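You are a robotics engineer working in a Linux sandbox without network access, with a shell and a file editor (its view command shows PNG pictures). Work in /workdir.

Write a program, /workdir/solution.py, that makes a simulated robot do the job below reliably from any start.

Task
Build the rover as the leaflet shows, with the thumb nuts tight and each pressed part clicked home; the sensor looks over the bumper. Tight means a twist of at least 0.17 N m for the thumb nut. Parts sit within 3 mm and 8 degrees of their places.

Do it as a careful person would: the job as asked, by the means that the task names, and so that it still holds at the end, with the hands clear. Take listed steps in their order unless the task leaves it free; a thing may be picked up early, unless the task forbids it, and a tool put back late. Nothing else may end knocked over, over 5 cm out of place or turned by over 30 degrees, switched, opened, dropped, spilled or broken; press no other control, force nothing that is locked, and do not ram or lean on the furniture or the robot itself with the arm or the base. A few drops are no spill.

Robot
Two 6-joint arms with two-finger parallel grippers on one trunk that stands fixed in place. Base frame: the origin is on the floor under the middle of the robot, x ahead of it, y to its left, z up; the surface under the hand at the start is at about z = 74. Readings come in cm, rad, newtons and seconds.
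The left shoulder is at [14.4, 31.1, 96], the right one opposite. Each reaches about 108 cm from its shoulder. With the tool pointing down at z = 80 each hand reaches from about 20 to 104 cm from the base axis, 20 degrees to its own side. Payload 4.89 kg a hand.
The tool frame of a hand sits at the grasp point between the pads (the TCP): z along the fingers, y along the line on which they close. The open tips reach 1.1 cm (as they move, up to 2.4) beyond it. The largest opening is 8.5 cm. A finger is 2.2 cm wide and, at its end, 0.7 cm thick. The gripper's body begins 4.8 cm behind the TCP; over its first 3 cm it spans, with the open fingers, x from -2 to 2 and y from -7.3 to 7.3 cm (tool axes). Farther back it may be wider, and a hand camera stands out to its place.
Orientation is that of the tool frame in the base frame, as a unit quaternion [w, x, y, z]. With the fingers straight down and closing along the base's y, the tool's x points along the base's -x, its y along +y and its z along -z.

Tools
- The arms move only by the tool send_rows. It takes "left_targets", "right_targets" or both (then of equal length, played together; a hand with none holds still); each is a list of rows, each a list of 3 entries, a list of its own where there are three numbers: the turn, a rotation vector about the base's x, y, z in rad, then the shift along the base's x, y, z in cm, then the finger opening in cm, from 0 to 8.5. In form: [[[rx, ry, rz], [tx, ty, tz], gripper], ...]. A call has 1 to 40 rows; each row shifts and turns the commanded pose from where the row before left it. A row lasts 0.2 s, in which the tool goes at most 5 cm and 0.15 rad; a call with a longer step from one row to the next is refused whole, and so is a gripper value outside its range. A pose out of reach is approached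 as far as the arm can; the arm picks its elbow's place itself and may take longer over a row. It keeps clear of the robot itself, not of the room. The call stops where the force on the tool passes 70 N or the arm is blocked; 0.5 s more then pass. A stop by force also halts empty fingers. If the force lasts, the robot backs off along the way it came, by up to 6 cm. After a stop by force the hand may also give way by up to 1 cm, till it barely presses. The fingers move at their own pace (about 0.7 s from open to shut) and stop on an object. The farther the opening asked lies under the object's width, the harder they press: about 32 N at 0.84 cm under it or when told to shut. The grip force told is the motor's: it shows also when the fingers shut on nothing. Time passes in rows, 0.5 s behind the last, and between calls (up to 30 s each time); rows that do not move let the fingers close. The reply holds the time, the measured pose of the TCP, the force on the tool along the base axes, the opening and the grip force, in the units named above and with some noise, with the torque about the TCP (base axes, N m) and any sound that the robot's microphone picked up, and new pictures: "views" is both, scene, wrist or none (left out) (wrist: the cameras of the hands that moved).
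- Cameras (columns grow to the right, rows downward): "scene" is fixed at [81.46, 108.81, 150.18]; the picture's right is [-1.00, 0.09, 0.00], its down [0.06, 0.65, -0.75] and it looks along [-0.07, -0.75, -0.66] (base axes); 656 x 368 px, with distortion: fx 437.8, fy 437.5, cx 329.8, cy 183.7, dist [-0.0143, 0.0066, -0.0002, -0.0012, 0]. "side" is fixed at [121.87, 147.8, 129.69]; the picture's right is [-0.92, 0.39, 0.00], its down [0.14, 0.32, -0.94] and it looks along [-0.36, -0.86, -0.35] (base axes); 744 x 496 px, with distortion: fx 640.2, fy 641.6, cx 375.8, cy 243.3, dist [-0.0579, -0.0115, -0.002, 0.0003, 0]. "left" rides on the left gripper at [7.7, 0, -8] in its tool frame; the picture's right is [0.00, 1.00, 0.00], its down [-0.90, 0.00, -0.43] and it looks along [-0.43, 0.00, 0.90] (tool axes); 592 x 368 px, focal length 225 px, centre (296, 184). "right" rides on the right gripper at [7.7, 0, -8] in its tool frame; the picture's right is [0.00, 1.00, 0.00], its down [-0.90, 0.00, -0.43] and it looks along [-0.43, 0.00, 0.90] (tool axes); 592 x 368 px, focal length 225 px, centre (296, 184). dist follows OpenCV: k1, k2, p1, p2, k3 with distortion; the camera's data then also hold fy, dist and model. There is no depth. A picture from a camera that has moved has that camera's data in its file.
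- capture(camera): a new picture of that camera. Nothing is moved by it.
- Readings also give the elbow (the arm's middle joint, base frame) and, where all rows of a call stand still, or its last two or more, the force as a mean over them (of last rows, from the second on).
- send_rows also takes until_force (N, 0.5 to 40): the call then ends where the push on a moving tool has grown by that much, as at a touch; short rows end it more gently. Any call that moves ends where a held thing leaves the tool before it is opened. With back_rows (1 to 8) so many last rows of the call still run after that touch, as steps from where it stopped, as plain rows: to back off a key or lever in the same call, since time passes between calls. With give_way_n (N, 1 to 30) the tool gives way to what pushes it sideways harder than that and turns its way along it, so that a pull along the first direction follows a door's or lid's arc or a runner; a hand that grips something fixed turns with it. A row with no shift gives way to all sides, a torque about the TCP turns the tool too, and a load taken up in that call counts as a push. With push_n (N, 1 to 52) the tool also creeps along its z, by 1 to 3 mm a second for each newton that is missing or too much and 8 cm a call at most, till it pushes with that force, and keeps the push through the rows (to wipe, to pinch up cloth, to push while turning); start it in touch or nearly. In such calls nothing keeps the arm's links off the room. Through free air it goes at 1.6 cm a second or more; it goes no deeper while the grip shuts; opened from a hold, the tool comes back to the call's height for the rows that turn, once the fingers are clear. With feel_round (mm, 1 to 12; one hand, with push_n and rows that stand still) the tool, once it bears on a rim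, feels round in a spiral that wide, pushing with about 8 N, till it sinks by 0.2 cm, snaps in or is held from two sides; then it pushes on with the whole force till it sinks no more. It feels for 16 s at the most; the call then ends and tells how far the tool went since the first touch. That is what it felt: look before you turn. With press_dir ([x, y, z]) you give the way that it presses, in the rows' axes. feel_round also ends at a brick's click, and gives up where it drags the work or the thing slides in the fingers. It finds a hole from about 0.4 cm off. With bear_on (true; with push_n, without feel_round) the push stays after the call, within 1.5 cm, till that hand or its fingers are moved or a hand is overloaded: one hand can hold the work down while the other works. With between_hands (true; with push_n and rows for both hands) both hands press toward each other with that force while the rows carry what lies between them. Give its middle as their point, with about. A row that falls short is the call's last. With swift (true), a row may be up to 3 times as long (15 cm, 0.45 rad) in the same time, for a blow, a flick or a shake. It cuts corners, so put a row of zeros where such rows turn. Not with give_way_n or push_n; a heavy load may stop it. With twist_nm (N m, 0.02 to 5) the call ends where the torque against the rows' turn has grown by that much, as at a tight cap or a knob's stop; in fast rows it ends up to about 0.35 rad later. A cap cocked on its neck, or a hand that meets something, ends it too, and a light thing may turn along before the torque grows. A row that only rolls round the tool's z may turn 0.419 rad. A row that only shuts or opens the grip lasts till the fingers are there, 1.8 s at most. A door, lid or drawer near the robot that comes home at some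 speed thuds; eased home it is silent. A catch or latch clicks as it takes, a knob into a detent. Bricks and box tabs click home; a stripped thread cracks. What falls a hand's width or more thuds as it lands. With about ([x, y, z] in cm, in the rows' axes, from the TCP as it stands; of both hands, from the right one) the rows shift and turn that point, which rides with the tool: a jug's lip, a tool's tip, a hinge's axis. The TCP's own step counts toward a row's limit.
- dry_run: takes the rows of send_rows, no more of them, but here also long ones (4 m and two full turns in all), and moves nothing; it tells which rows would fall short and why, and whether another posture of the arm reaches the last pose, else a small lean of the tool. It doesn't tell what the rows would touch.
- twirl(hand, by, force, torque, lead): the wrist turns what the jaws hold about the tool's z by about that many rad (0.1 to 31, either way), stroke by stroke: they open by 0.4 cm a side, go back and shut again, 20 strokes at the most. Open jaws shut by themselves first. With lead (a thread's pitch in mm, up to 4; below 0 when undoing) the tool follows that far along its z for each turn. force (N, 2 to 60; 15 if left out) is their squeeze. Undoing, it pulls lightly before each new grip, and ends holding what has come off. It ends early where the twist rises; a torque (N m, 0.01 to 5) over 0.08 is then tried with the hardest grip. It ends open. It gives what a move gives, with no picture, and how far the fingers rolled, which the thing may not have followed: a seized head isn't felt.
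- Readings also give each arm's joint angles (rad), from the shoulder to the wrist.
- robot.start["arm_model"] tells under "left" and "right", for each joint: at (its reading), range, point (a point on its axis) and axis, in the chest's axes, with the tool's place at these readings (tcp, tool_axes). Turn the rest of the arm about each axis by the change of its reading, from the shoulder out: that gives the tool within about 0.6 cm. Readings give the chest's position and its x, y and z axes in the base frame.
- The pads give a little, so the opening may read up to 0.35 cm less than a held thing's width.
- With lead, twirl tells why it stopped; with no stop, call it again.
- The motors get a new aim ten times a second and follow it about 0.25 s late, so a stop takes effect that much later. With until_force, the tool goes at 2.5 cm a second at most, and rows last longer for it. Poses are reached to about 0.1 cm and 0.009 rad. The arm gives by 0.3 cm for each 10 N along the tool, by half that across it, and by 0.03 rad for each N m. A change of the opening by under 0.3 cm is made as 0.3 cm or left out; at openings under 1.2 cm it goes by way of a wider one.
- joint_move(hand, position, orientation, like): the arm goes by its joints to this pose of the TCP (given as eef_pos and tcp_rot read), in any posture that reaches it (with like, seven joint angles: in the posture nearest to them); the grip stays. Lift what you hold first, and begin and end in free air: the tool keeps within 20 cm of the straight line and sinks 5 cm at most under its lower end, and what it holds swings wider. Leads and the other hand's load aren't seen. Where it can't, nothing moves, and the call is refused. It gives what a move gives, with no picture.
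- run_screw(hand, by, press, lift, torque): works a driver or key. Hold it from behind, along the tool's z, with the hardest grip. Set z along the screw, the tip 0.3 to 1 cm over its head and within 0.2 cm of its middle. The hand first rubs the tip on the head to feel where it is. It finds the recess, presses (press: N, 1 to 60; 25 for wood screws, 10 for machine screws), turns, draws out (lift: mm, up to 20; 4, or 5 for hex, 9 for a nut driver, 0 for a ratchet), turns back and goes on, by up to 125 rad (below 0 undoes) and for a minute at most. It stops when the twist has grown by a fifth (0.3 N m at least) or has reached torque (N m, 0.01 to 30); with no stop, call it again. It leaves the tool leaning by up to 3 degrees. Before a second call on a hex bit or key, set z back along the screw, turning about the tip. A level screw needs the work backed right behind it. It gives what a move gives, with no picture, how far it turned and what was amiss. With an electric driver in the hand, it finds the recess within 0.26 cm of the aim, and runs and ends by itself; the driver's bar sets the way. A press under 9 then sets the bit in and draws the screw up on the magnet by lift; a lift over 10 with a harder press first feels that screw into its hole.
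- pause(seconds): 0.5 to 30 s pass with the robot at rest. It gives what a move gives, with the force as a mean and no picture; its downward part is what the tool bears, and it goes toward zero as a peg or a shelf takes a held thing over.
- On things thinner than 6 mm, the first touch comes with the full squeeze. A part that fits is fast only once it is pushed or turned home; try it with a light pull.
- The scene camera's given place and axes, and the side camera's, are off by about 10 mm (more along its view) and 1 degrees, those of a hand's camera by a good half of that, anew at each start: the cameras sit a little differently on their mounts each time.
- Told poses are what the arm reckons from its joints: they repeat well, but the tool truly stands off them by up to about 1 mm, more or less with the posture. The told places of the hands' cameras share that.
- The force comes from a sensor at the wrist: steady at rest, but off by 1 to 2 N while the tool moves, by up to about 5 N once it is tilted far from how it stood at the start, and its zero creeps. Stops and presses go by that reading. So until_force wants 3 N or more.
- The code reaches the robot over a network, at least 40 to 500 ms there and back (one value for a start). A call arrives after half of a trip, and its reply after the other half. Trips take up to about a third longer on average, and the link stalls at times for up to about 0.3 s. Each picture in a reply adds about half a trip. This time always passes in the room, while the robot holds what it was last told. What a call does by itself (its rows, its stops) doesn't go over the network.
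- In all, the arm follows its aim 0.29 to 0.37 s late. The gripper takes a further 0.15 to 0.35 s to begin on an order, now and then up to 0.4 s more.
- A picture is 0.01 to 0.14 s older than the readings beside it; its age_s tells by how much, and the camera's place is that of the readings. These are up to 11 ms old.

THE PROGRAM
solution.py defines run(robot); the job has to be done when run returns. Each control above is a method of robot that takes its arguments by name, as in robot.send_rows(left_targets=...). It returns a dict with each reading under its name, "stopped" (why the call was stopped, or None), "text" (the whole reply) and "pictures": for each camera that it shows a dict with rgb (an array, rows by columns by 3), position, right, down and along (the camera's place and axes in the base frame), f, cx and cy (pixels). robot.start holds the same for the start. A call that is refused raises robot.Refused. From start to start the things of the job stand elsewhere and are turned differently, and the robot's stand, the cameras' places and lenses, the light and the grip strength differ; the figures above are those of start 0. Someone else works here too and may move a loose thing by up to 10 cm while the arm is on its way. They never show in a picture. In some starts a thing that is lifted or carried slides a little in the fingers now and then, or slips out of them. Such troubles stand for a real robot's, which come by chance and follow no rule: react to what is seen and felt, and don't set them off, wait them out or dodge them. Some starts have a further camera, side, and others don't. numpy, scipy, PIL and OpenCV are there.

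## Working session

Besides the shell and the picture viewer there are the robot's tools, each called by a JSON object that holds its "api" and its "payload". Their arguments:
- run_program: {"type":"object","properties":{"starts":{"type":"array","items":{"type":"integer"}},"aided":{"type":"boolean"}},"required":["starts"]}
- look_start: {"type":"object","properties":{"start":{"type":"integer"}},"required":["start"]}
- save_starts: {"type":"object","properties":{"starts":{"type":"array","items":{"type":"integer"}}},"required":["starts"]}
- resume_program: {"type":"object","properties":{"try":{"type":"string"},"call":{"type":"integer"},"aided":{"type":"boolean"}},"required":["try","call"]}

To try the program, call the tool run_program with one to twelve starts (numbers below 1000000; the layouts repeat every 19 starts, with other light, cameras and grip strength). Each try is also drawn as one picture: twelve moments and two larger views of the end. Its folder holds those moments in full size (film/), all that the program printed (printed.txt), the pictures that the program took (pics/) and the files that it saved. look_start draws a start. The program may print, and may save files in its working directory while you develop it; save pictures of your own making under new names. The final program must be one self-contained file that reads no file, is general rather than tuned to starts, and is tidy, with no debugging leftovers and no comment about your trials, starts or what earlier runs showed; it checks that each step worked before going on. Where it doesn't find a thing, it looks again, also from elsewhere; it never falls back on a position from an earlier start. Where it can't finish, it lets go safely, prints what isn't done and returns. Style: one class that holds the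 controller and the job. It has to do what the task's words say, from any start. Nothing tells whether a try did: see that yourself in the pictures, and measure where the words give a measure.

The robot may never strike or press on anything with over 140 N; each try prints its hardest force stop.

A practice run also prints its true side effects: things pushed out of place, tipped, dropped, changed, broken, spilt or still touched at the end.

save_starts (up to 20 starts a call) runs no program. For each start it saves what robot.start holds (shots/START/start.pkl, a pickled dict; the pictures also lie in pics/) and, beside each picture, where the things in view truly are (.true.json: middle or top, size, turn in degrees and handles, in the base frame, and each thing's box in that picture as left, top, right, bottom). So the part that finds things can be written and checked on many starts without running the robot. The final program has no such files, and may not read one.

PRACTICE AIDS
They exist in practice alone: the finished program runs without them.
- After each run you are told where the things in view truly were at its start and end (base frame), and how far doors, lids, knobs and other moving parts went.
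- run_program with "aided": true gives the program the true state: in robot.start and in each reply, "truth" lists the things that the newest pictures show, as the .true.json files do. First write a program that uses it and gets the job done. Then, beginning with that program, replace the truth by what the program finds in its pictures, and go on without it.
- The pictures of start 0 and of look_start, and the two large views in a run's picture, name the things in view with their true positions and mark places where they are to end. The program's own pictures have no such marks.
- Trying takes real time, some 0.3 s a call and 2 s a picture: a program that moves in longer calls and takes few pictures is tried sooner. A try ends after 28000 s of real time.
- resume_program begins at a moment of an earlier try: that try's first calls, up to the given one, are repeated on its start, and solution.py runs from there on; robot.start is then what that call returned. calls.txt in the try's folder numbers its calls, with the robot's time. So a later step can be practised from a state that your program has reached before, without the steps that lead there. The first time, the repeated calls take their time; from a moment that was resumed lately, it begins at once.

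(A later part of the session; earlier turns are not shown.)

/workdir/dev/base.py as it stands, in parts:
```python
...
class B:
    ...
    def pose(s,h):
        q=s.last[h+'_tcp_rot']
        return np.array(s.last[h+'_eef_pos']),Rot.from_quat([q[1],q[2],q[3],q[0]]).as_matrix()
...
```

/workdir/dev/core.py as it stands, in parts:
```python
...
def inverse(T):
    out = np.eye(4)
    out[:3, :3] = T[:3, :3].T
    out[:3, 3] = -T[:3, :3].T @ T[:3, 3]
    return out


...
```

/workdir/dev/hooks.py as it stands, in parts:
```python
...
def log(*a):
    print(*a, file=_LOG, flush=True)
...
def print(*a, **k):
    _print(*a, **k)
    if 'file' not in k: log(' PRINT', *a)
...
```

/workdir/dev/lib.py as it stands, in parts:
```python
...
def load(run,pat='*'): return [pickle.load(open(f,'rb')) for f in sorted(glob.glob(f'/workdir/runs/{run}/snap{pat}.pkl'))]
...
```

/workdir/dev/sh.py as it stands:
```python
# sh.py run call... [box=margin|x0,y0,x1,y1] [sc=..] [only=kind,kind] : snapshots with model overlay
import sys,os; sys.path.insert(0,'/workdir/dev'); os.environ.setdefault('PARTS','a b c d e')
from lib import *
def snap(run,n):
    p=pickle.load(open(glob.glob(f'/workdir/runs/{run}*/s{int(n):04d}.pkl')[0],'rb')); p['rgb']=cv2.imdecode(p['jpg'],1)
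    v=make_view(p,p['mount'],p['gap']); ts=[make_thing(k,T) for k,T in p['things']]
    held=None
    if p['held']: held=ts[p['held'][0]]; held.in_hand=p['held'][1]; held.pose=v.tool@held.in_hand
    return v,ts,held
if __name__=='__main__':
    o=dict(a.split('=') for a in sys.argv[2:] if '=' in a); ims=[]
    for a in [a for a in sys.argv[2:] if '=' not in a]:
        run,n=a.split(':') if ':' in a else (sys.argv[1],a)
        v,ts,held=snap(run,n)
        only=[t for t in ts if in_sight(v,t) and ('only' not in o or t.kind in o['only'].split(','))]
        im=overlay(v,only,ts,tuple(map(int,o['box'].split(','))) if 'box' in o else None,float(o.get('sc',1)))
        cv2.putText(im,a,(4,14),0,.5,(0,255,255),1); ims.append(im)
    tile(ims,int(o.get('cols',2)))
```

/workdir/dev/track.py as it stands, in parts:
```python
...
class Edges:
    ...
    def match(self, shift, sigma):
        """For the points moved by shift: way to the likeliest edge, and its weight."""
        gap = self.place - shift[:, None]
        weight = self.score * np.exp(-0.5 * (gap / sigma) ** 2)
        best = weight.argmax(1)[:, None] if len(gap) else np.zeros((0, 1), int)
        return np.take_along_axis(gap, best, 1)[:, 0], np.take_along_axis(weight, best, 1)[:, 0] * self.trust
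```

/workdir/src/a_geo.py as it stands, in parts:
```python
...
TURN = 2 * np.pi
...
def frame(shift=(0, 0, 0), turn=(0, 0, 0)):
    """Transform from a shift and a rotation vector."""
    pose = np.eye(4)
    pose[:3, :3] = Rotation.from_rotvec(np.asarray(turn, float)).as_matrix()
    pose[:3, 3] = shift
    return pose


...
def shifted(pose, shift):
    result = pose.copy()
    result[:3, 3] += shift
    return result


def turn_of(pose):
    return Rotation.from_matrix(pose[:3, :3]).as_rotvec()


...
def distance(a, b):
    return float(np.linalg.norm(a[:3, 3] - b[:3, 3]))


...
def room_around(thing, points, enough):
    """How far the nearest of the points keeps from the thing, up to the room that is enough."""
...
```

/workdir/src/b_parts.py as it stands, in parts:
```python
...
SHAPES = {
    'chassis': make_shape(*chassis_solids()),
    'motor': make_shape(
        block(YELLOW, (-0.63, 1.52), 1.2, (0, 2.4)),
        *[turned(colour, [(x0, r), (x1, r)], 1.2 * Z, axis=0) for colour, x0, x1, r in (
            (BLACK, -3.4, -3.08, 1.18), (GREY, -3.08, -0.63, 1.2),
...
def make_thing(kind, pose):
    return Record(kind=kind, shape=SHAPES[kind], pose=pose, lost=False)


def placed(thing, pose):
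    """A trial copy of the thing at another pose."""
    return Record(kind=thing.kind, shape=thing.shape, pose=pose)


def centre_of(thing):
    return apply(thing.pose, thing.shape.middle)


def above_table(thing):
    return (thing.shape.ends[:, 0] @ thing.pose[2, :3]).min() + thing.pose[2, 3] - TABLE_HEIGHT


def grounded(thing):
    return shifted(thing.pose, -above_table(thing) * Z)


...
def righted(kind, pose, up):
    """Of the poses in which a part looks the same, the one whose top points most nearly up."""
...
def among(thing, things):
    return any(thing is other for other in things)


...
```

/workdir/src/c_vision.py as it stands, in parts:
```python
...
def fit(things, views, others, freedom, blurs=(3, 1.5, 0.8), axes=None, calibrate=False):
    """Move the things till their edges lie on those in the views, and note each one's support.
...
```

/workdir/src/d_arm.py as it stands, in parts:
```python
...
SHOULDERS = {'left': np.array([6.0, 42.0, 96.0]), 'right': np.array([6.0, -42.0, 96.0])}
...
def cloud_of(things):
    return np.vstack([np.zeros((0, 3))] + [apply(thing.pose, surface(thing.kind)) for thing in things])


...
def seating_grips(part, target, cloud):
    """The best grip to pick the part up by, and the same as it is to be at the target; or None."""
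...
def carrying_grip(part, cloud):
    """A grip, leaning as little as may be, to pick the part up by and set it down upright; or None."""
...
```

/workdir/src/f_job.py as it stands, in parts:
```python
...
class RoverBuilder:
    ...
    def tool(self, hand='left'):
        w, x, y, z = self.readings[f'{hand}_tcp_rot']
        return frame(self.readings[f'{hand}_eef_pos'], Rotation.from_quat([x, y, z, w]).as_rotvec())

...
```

View /workdir/runs/020_start37/film.png

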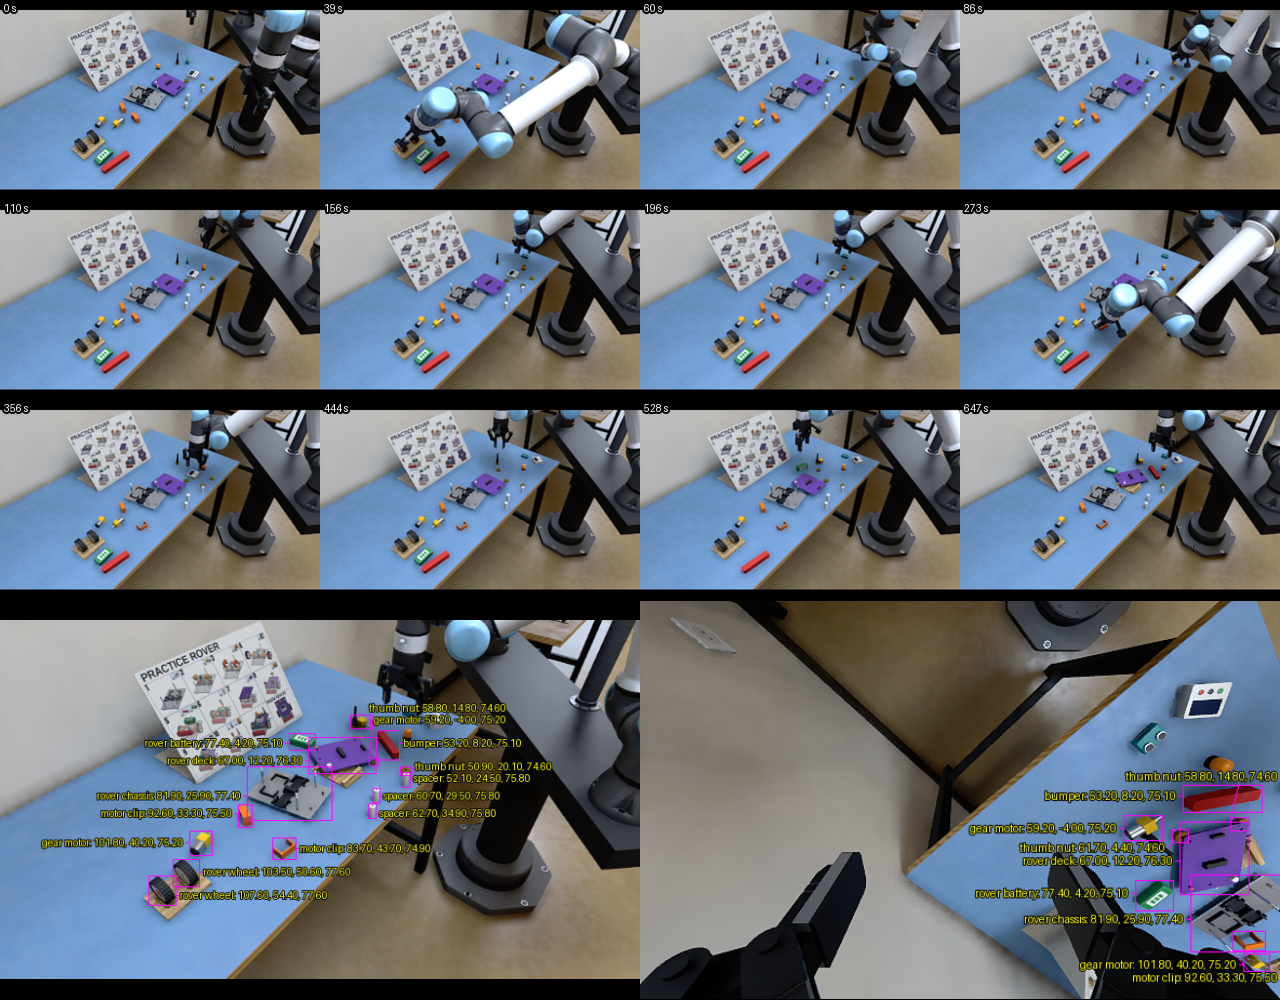

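```bash
cd /workdir && awk '/ t52[0-9]\./,0' runs/020_start37/log.txt | sed -e 's/send_ l //; s/M\[[^]]*\] //; s/  */ /g; s/STOP.*/STOP/' | grep -v "^ [a-zA-Z]" | cut -c1-120 | tail -62 | awk '{printf "%s%s", $0, (/look/ ? " |" : "\n")}'
```

```text
 #260 t525.3 n27 [ 0.14 -1.34 1.9 ] -> [69.97, 4.18, 90.89] F[0. 0.6 0.3] g8.52/0.0 
 #261 look | #262 t528.0 n9 [0.4 0.17 0. ] -> [70.29, 4.31, 90.94] F[0.4 0.4 0. ] g8.52/0.0 
 #263 look | #264 t530.7 n9 [-0.05 0.43 0. ] -> [70.21, 4.78, 90.91] F[-0.3 0.9 -0.4] g8.52/0.0 
 #265 look | #266 t545.5 n14 [-0.04 -0.87 -1.9 ] -> [70.19, 3.94, 89.0] F[ 1.1 -0.9 2. ] g8.52/0.0 
 #267 t546.6 n2 [ 0. 0. -8.66] -> [70.25, 3.94, 80.32] F[ 0.4 -1. 1.6] g8.52/0.0 
 #268 look | #269 t547.9 n2 [0. 0. 8.66] -> [70.25, 3.95, 89.02] F[ 0.7 -1.1 0.6] g8.52/0.1 
 #270 t550.1 n7 [ 0.85 -2.29 1.9 ] -> [71.02, 1.64, 90.88] F[-0.2 1. 0.2] g8.52/0.0 
 #271 look | #272 t552.8 n9 [0.41 0.16 0. ] -> [71.55, 1.86, 90.91] F[-0.4 0.3 0.3] g8.52/0.0 
 #273 t553.6 n1 [-0.15 -0.05 -0.01] -> [71.35, 1.8, 90.88] F[0. 0.8 0.4] g8.52/0.0 
 #274 look | #275 t556.3 n9 [-0.04 0.43 0. ] -> [71.42, 2.22, 90.88] F[0.2 0.5 0.5] g8.52/0.1 
 #276 look | #277 t568.1 n20 [-12.23 -6.59 0. ] -> [59.19, -4.37, 90.9] F[ 0.3 0.4 -0.2] g8.52/0.1 
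 #278 look | #279 t570.8 n9 [0.42 0.09 0. ] -> [59.6, -4.29, 90.85] F[-0.2 0.5 -0.1] g8.52/0.2 
 #280 look | #281 t573.5 n9 [0.03 0.43 0. ] -> [59.61, -3.79, 90.87] F[-0.3 -0.3 0.3] g8.52/0.0 
 #282 look | #283 t581.2 n13 [ 10.78 7.61 -10.45] -> [70.44, 3.83, 80.49] F[ 0.8 -1. 1.4] g8.52/0.1 
 #284 look | #285 t582.2 n1 [ 0.22 -0.41 -0.9 ] -> [70.62, 3.43, 79.53] F[ 0.5 -0.8 1.7] g8.52/0.1 
 #286 t584.6 n8 [ 0.58 -1.4 -3.15] {'until_force': 8} -> [71.22, 2.02, 76.45] F[ 0.7 -0.6 1.5] g8.52/0.1 
 #287 t586.1 n1 [0. 0. 0.] -> [71.2, 1.96, 76.52] F[ 1.2 -1. 2. ] g7.03/39.4 
 #288 t587.3 n3 [0. 0. 3.] -> [71.17, 1.95, 79.38] F[ 0.5 -1.1 -0.6] g7.03/38.8 
 #289 look | #290 t592.3 n13 [ 5.45 1.72 -1.5 ] -> [76.69, 3.78, 77.87] F[ 2.2 3.5 -1.9] g7.03/39.0 
 #291 look | #292 t593.5 n1 [-0.01 -0.04 -1.2 ] -> [76.65, 3.76, 76.68] F[ 1.9 4.1 -1.5] g7.03/38.7 
 #293 t596.2 n10 [ 0. 0. -1.] {'until_force': 3.5} -> [76.69, 3.72, 75.65] F[ 1.8 4.3 -1.3] g7.03/38.5 
 #294 t597.9 n1 [0. 0. 0.] -> [76.69, 3.72, 75.65] F[ 1.7 3.7 -0.9] g7.72/0.1 
 #295 t599.3 n3 [-1.84 -3.32 2.18] -> [74.79, 0.37, 77.81] F[ 1.8 4. -0.8] g7.72/0.1 
 #296 t601.5 n3 [ 0. 0. 11.12] -> [74.78, 0.37, 89.01] F[ 2.3 3.9 -1.5] g7.72/0.1 
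 #297 t603.7 n8 [2.2 3.67 1.9 ] -> [77.01, 3.95, 90.89] F[0. 0.5 0.5] g7.72/0.1 
 #298 look | #299 t606.5 n9 [0.39 0.18 0. ] -> [77.33, 4.13, 90.88] F[ 0.1 0.3 -0.1] g7.72/0.1 
 #300 look | #301 t609.2 n9 [-0.07 0.43 0. ] -> [77.28, 4.64, 90.91] F[0.4 0.2 0.3] g7.72/0.0 
 #302 look |== drop_bumper1 after call 302 cpu 169 wall 668
 #303 t619.5 n14 [16.87 56.92 -9.67] -> [94.16, 61.55, 81.24] F[-0.2 0.2 0.7] g3.48/0.0 
 #304 look | #305 t620.5 n1 [ 0.02 0.01 -1. ] -> [94.28, 61.65, 80.31] F[-0.2 0.2 1.3] g3.48/0.0 
 #306 t622.7 n8 [-0.12 -0.1 -3.58] {'until_force': 8} -> [94.08, 61.53, 76.62] F[-0.1 0.6 0.3] g3.48/0.1 
 #307 t624.0 n1 [0. 0. 0.] -> [94.08, 61.54, 76.63] F[0. 0.5 0.3] g2.21/38.8 
 #308 t625.2 n3 [0. 0. 3.] -> [94.07, 61.52, 79.57] F[ 0.2 0.3 -0.4] g2.21/38.1 
 #309 t631.7 n27 [-41.3 -51.2 -0.57] -> [52.75, 10.33, 79.69] F[ 4.2 2. 19.8] g2.21/38.9 
 #310 t633.7 n1 [0. 0. 0.] -> [52.75, 10.34, 79.7] F[ 0.6 -1.3 2.7] g8.52/0.0 
 #311 t634.8 n2 [-1.01 4.32 1.58] -> [51.7, 14.54, 80.62] F[ 0.7 -1.8 3.3] g8.52/0.0 
 #312 t636.0 n2 [0. 0. 8.38] -> [51.72, 14.57, 89.01] F[ 0.8 -1.5 2.6] g8.52/0.0 
 #313 t642.0 n27 [ 0.21 -1.65 1.9 ] -> [52.01, 12.89, 90.9] F[-0.2 0.7 -0.1] g8.52/0.0 
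 #314 look | #315 t644.7 n9 [0.41 0.15 0. ] -> [52.45, 13.07, 90.9] F[0.2 0.2 0.2] g8.52/0.0 
 #316 look | #317 t647.3 n9 [-0.04 0.43 0. ] -> [52.37, 13.5, 90.92] F[ 0.3 0.1 -0.1] g8.52/0.0 
 #318 look |
```

```bash
cd /workdir && grep -B2 "LOST controller\|LOST motor \[101" runs/020_start26/log.txt runs/020_start37/log.txt | grep look | sed 's/  */ /g'; grep -B1 "shows sensor False" runs/020_start37/log.txt | grep look | head -1; grep -B1 "STRAY beacon\|STRAY nut" runs/020_start26/log.txt | grep look
```

```text
runs/020_start26/log.txt- #320 look
runs/020_start26/log.txt- #330 look
runs/020_start37/log.txt- #129 look
runs/020_start37/log.txt- #141 look
runs/020_start37/log.txt- #153 look
  #77 look
  #144 look
  #237 look
```

```bash
cd /workdir && PARTS='a b c' python3 dev/sh.py x 020_start26:320 020_start37:129 020_start37:77 020_start26:144 020_start26:237 020_start37:268 sc=1.2 cols=2
```

```text
(no output)
```

View /tmp/a.png

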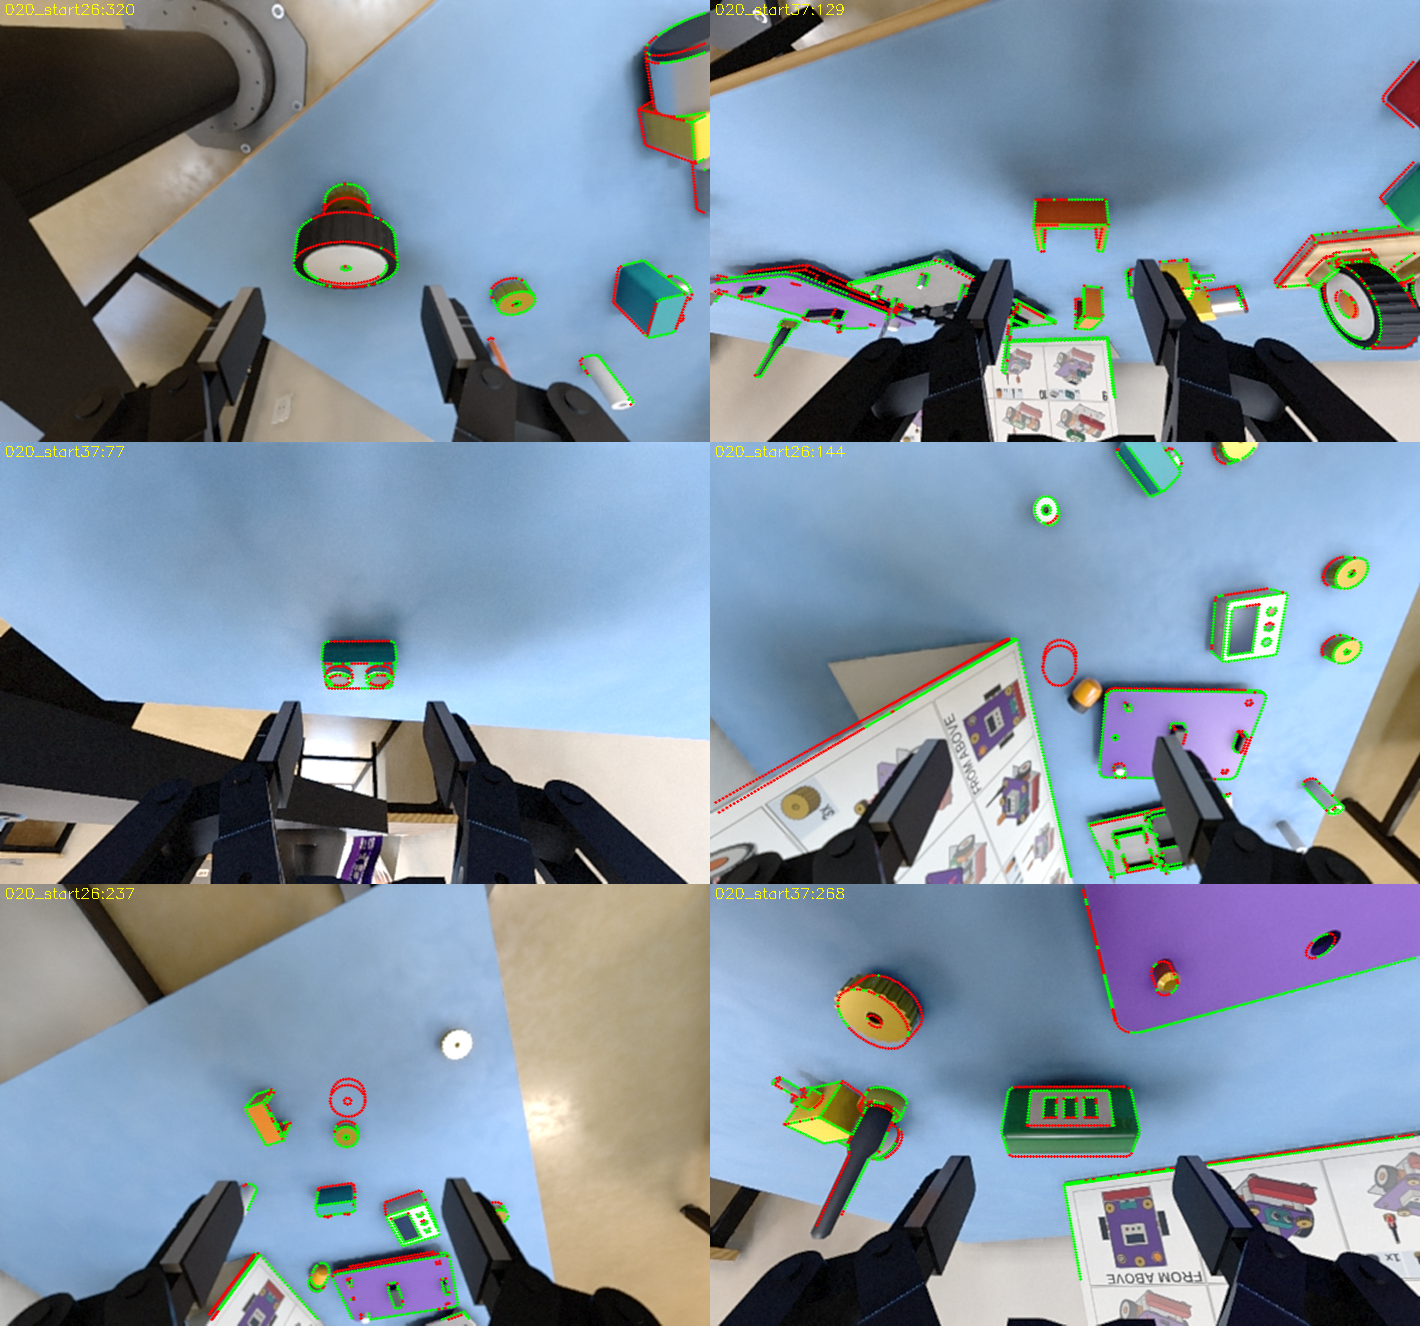

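```bash
cd /workdir && cat > dev/ml.py <<'E'
import sys,os; os.environ['PARTS']='a b c d'; sys.path.insert(0,'/workdir/dev')
from sh import *
import re,collections
def loads(run):
    last=None; first=True
    for l in open(glob.glob(f'/workdir/runs/{run}*/log.txt')[0]):
        m=re.match(r'\s+#(\d+) look',l)
        if m: last=int(m[1])
        if l.startswith(' pick'): first=True
        if l.startswith(' load'):
            if first: yield last
            first=False
if __name__=='__main__':
  rows=collections.defaultdict(list)
  for run in sys.argv[1:]:
    for n in loads(run):
        v,ts,h=snap(run,n); others=[t for t in ts if t is not h]; out=[]
        for fr,bl in (([.1,.05,.02,.003,.003,.01],(1.5,.8)),([.1,.05,.5,.01,.1,.01],(5,2.5,1.2,.8)),([.1,.05,.5,.01,.1,.01],(2,1.2,.8))):
            t=placed(h,h.pose); fit([t],[v],others,np.array(fr),bl,axes=v.tool)
            ih=inverse(v.tool)@t.pose; d=(ih-h.in_hand)[:3,3]
            out.append([t.support,d[0],d[2],np.degrees(turn_of(ih@inverse(h.in_hand)))[1]])
        rows[h.kind].append(out)
  for k,r in rows.items():
    r=np.array(r); print(k,len(r))
    for i,name in enumerate('ABC'):
        print('  ',name,'sup %.2f..%.2f'%(r[:,i,0].min(),r[:,i,0].max()),'dx %.2f..%.2f dz %.2f..%.2f pitch %.1f..%.1f'%tuple(f(r[:,i,j]) for j in (1,2,3) for f in (np.min,np.max)),'gain %.2f'%(r[:,i,0]-r[:,0,0]).max())
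E
python3 dev/ml.py 020_start19 020_start24 020_start28 020_start35
```

```text
motor 13
   A sup 0.28..0.58 dx -0.10..0.05 dz -0.01..0.01 pitch -0.0..0.1 gain 0.00
   B sup 0.32..0.57 dx -0.28..0.07 dz -0.10..0.20 pitch -2.1..2.0 gain 0.04
   C sup 0.33..0.58 dx -0.27..0.06 dz -0.08..0.19 pitch -2.1..2.0 gain 0.05
clip 9
   A sup 0.31..0.68 dx -0.14..0.01 dz -0.00..0.01 pitch -0.1..0.0 gain 0.00
   B sup 0.33..0.68 dx -0.16..-0.03 dz -0.01..0.08 pitch -2.7..0.1 gain 0.06
   C sup 0.33..0.68 dx -0.16..-0.03 dz -0.01..0.08 pitch -2.8..0.1 gain 0.06
wheel 16
   A sup 0.42..0.72 dx -0.08..0.05 dz -0.04..0.02 pitch -0.0..0.2 gain 0.00
   B sup 0.50..0.73 dx -0.13..0.12 dz -0.14..0.09 pitch -0.5..2.5 gain 0.08
   C sup 0.50..0.73 dx -0.13..0.12 dz -0.14..0.09 pitch -0.4..2.6 gain 0.08
bumper 4
   A sup 0.59..0.80 dx -0.06..0.05 dz -0.02..-0.00 pitch -0.2..-0.0 gain 0.00
   B sup 0.58..0.80 dx -0.07..0.05 dz -0.03..0.04 pitch -1.0..-0.3 gain 0.01
   C sup 0.58..0.80 dx -0.07..0.05 dz -0.03..0.04 pitch -1.0..-0.3 gain 0.01
battery 8
   A sup 0.24..0.65 dx -0.09..0.03 dz -0.01..0.01 pitch -0.1..0.1 gain 0.00
   B sup 0.25..0.65 dx -0.14..0.09 dz -0.08..0.11 pitch -1.0..1.0 gain 0.02
   C sup 0.25..0.66 dx -0.15..0.09 dz -0.08..0.11 pitch -0.9..1.0 gain 0.02
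spacer 13
   A sup 0.35..0.61 dx -0.08..0.03 dz -0.00..-0.00 pitch -0.0..0.0 gain 0.00
   B sup 0.38..0.66 dx -0.03..0.37 dz -0.68..-0.04 pitch -0.4..5.4 gain 0.06
   C sup 0.38..0.66 dx -0.03..0.12 dz -0.11..0.01 pitch -0.4..1.2 gain 0.06
deck 4
   A sup 0.49..0.67 dx -0.07..0.01 dz -0.04..0.01 pitch -0.1..0.1 gain 0.00
   B sup 0.49..0.67 dx -0.07..0.01 dz -0.04..0.01 pitch -0.1..0.1 gain 0.00
   C sup 0.49..0.67 dx -0.07..0.01 dz -0.04..0.01 pitch -0.1..0.1 gain 0.00
nut 12
   A sup 0.12..0.53 dx -0.08..0.02 dz -0.00..0.00 pitch -0.0..0.0 gain 0.00
   B sup 0.12..0.60 dx -0.35..0.37 dz -0.46..0.22 pitch -8.6..2.5 gain 0.06
   C sup 0.11..0.58 dx -0.36..0.06 dz -0.10..0.21 pitch -6.5..1.6 gain 0.04
sensor 4
   A sup 0.33..0.41 dx -0.10..0.00 dz -0.01..-0.00 pitch -0.0..0.0 gain 0.00
   B sup 0.33..0.42 dx -0.06..0.02 dz -0.10..-0.04 pitch -0.1..0.3 gain 0.01
   C sup 0.32..0.44 dx -0.06..0.02 dz -0.10..-0.04 pitch -0.1..0.4 gain 0.03
controller 4
   A sup 0.61..0.81 dx -0.05..0.03 dz -0.04..-0.00 pitch -0.2..0.1 gain 0.00
   B sup 0.62..0.83 dx -0.06..0.03 dz -0.06..-0.00 pitch -0.8..0.2 gain 0.01
   C sup 0.62..0.83 dx -0.06..0.03 dz -0.06..-0.00 pitch -0.8..0.2 gain 0.01
beacon 4
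   A sup 0.20..0.38 dx -0.08..-0.01 dz -0.00..0.00 pitch -0.0..0.0 gain 0.00
   B sup 0.20..0.39 dx -0.11..-0.05 dz -0.01..0.05 pitch -1.1..0.8 gain 0.01
   C sup 0.20..0.39 dx -0.11..-0.04 dz -0.04..0.05 pitch -1.1..0.3 gain 0.01
antenna 5
   A sup 0.48..0.57 dx -0.07..0.01 dz -0.01..-0.00 pitch -0.0..0.0 gain 0.00
   B sup 0.55..0.56 dx 0.05..0.64 dz -0.28..-0.14 pitch -0.7..8.2 gain 0.07
   C sup 0.55..0.62 dx 0.00..0.10 dz -0.25..-0.03 pitch -1.0..0.4 gain 0.06
```

```bash
cd /workdir && cat > dev/mc.py <<'E'
# offline: how often is there a grip for a part that fell somewhere along its way?
import sys,os,types; os.environ['PARTS']='a b c d f'; sys.path.insert(0,'/workdir/dev')
from lib import *
import collections
rng=np.random.default_rng(int(os.environ.get('SEED',0)))
Q=TURN/4
ATT={'motor':[0*X],'clip':[0*X,Q*Y,2*Q*X],'wheel':[0*X,Q*Y,-Q*Y],'bumper':[0*X,0*X,Q*X],'battery':[0*X,0*X,Q*X,2*Q*X],'spacer':[0*X,Q*X,Q*X],'deck':[0*X],
 'nut':[0*X,0*X,Q*X],'sensor':[0*X,Q*X,-Q*X,Q*Y],'controller':[0*X,0*X,Q*X,2*Q*X],'beacon':[0*X,Q*X,Q*X],'antenna':[0*X,1.66*X,1.66*X]}
def scene(f):
    d,n=pickle.load(open(f,'rb'))
    for t in d['things']: t.shape=SHAPES[t.kind]
    st=d['steps'][0]; loose=[t for t in d['things'] if t.kind==st.kind and not among(t,d['rover'])]
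    part=min(loose,key=lambda p:np.linalg.norm(p.pose[:3,3]-SHOULDERS['left']))
    target=[t for t in d['things'] if t.kind==st.base][0].pose@st.place
    return d,part,target
def fall(d,part,target):
    others=[t for t in d['things'] if t is not part]; cloud=cloud_of(others)
    while True:
        u=rng.uniform(); p=(1-u)*part.pose[:3,3]+u*target[:3,3]+rng.normal(size=3)*3
        a=ATT[part.kind]; k=rng.integers(len(a))
        t=make_thing(part.kind,frame(p,rng.uniform(0,TURN)*Z)@frame(turn=a[k])); t.pose=grounded(t)
        if room_around(t,cloud,.1)>0.02: return t,cloud,k,'table'
        for h in np.arange(8,0,-.1):
            if room_around(placed(t,shifted(t.pose,h*Z)),cloud,.1)<0.02: break
        t.pose=shifted(t.pose,(h+.1)*Z)
        # keep it only if its centre is supported
        c=centre_of(t); under=cloud[(np.linalg.norm((cloud-c)[:,:2],axis=1)<.5)]
        if len(under) and abs(under[:,2].max()-74-above_table(t))<.3: return t,cloud,k,'on'
if __name__=='__main__':
    res=collections.defaultdict(list); bad=[]; t0=time.time()
    for f in sorted(glob.glob('/workdir/runs/020_start[123][9485]/state_[01]*.pkl')):
        d,part,target=scene(f)
        if len(sys.argv)>2 and part.kind not in sys.argv[2].split(','): continue
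        for _ in range(int(sys.argv[1])):
            t,cloud,k,where=fall(d,part,target); t.pose=righted(t.kind,t.pose,Z)
            c0=time.time()
            g=seating_grips(t,target,cloud) or carrying_grip(t,cloud)
            res[t.kind].append((g is not None,where=='on',t.pose[2,2]>.98,time.time()-c0))
            if g is None: bad.append((f,t.kind,t.pose)); print('  none',f[-28:-4],t.kind,where,centre_of(t).round(1),'up%.1f room%.2f'%(t.pose[2,2],room_around(t,cloud,3)))
    for k,r in res.items():
        r=np.array(r); print(k,len(r),'ok %.2f'%r[:,0].mean(),'on %.2f'%r[:,1].mean(),'time max %.1f'%r[:,3].max())
    pickle.dump(bad,open('/tmp/bad.pkl','wb'))
E
timeout 550 python3 dev/mc.py 3
```

```text
(no output)
```

```bash
cd /workdir && sed -i "s/for h in np.arange(8,0,-.1):/cl=cloud[np.linalg.norm((cloud-centre_of(t))[:,:2],axis=1)<t.shape.radius+.5]\n        for h in np.arange(8,0,-.1):/; s/shifted(t.pose,h\*Z)),cloud,.1)/shifted(t.pose,h*Z)),cl,.1)/" dev/mc.py && sed -i "s/    while True:/    for _ in range(60):/; s/^if __name__/    return None\nif __name__/; s/            t,cloud,k,where=fall(d,part,target); t.pose/            r=fall(d,part,target)\n            if r is None: continue\n            t,cloud,k,where=r; t.pose/" dev/mc.py && timeout 550 python3 -u dev/mc.py 2
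```

```text
  none _start19/state_06_bumper bumper on [75.7 41.5 76.7] up0.0 room0.10
  none _start19/state_09_spacer spacer table [73.5 26.  74.8] up0.0 room1.32
  none 020_start19/state_12_nut nut table [54.8 15.6 75.2] up0.0 room0.13
  none 20_start24/state_02_clip clip table [89.4 38.7 74.9] up0.0 room0.42
  none _start24/state_08_spacer spacer table [62.7 33.4 74.8] up0.0 room0.63
  none _start24/state_17_beacon beacon table [77.3 19.1 75.1] up0.0 room0.08
  none _start28/state_06_bumper bumper table [85.3 48.3 75.1] up0.0 room3.00
  none _start28/state_08_spacer spacer on [82.  31.8 76.4] up0.0 room0.10
  none _start28/state_09_spacer spacer on [77.4 27.  79.5] up0.0 room0.10
  none 020_start28/state_14_nut nut table [71.7 18.7 74.6] up1.0 room0.09
  none _start28/state_15_sensor sensor table [77.1 19.1 75.1] up0.0 room0.32
  none 20_start35/state_03_clip clip on [88.8 29.6 77.2] up0.0 room0.02
  none _start35/state_06_bumper bumper table [86.  53.3 75.1] up0.0 room3.00
  none _start35/state_08_spacer spacer on [85.1 36.3 76.4] up0.0 room0.10
  none _start35/state_10_spacer spacer table [73.7 32.1 74.8] up0.0 room0.45
  none 020_start35/state_13_nut nut table [60.4 14.5 74.6] up1.0 room0.02
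motor 16 ok 1.00 on 0.38 time max 3.2
clip 16 ok 0.88 on 0.25 time max 3.2
wheel 16 ok 1.00 on 0.06 time max 12.9
bumper 8 ok 0.62 on 0.25 time max 0.1
battery 8 ok 1.00 on 0.00 time max 3.7
spacer 24 ok 0.75 on 0.25 time max 44.5
deck 8 ok 1.00 on 1.00 time max 0.0
nut 24 ok 0.88 on 0.12 time max 15.5
sensor 8 ok 0.88 on 0.00 time max 1.3
controller 8 ok 1.00 on 0.38 time max 0.4
beacon 8 ok 0.88 on 0.12 time max 5.9
antenna 8 ok 1.00 on 0.25 time max 68.8
```

```bash
cd /workdir && cat > dev/ml2.py <<'E'
import sys; sys.path.insert(0,'/workdir/dev')
from ml import *
def measure(v,part,others,LOOSE,bonus):
    firm, slid = placed(part, part.pose), [placed(part, shifted(part.pose, -way * Z)) for way in (0, 0.4, 0.8)]
    fit([firm], [v], others, np.array([.1,.05,.02,.003,.003,.01]), (1.5, 0.8), axes=v.tool)
    fit(slid, [v], others, np.array(LOOSE), (3, 1.5, 0.8), axes=v.tool)
    firm.support += bonus * (distance(firm.pose, part.pose) < 0.15)
    return max([firm] + slid, key=lambda trial: trial.support).pose
data=[snap(run,n) for run in sys.argv[1:] for n in loads(run)]
for LOOSE in ([.03,.05,.5,.01,.02,.01],[.015,.05,.5,.003,.01,.01]):
  print(LOOSE)
  for slide,rot in ((0,0),(.2,0),(.35,0),(.6,0),(1.,0),(.4,.1)):
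    err=collections.defaultdict(list)
    for v,ts,h in data:
        others=[t for t in ts if t is not h]
        P=v.tool@frame(turn=rot*Y)@inverse(v.tool)@shifted(h.pose,slide*Z)
        T=measure(v,placed(h,P),others,LOOSE,.1); d=(T-h.pose)[:3,3]
        err[h.kind].append((np.hypot(*d[:2]),abs(d[2])))
    print(slide,rot,' '.join('%s %d/%d'%(k[:4],((np.array(e)[:,0]>.15)|(np.array(e)[:,1]>.25)).sum(),len(e)) for k,e in err.items()))
E
timeout 570 python3 -u dev/ml2.py 020_start19 020_start24 020_start28 020_start35
```

```text
[0.03, 0.05, 0.5, 0.01, 0.02, 0.01]
0 0 moto 0/13 clip 0/9 whee 0/16 bump 0/4 batt 0/8 spac 0/13 deck 0/4 nut 0/12 sens 0/4 cont 0/4 beac 0/4 ante 0/5
0.2 0 moto 0/13 clip 0/9 whee 1/16 bump 0/4 batt 0/8 spac 1/13 deck 0/4 nut 0/12 sens 0/4 cont 0/4 beac 0/4 ante 0/5
0.35 0 moto 3/13 clip 1/9 whee 0/16 bump 0/4 batt 0/8 spac 1/13 deck 0/4 nut 1/12 sens 2/4 cont 0/4 beac 1/4 ante 4/5
0.6 0 moto 0/13 clip 0/9 whee 1/16 bump 0/4 batt 0/8 spac 0/13 deck 0/4 nut 2/12 sens 0/4 cont 0/4 beac 0/4 ante 3/5
1.0 0 moto 0/13 clip 0/9 whee 0/16 bump 0/4 batt 0/8 spac 1/13 deck 0/4 nut 2/12 sens 0/4 cont 0/4 beac 0/4 ante 3/5
0.4 0.1 moto 5/13 clip 5/9 whee 2/16 bump 0/4 batt 0/8 spac 12/13 deck 0/4 nut 12/12 sens 0/4 cont 0/4 beac 2/4 ante 5/5
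[0.015, 0.05, 0.5, 0.003, 0.01, 0.01]
0 0 moto 0/13 clip 0/9 whee 1/16 bump 0/4 batt 0/8 spac 0/13 deck 0/4 nut 0/12 sens 0/4 cont 0/4 beac 0/4 ante 0/5
0.2 0 moto 0/13 clip 0/9 whee 1/16 bump 0/4 batt 0/8 spac 1/13 deck 0/4 nut 0/12 sens 0/4 cont 0/4 beac 0/4 ante 0/5
0.35 0 moto 4/13 clip 1/9 whee 0/16 bump 0/4 batt 1/8 spac 1/13 deck 0/4 nut 1/12 sens 2/4 cont 0/4 beac 2/4 ante 4/5
0.6 0 moto 0/13 clip 0/9 whee 2/16 bump 0/4 batt 0/8 spac 0/13 deck 0/4 nut 2/12 sens 0/4 cont 0/4 beac 0/4 ante 4/5
1.0 0 moto 0/13 clip 0/9 whee 0/16 bump 0/4 batt 0/8 spac 0/13 deck 0/4 nut 2/12 sens 0/4 cont 0/4 beac 0/4 ante 3/5
0.4 0.1 moto 12/13 clip 9/9 whee 3/16 bump 3/4 batt 2/8 spac 13/13 deck 0/4 nut 12/12 sens 4/4 cont 0/4 beac 4/4 ante 5/5
```

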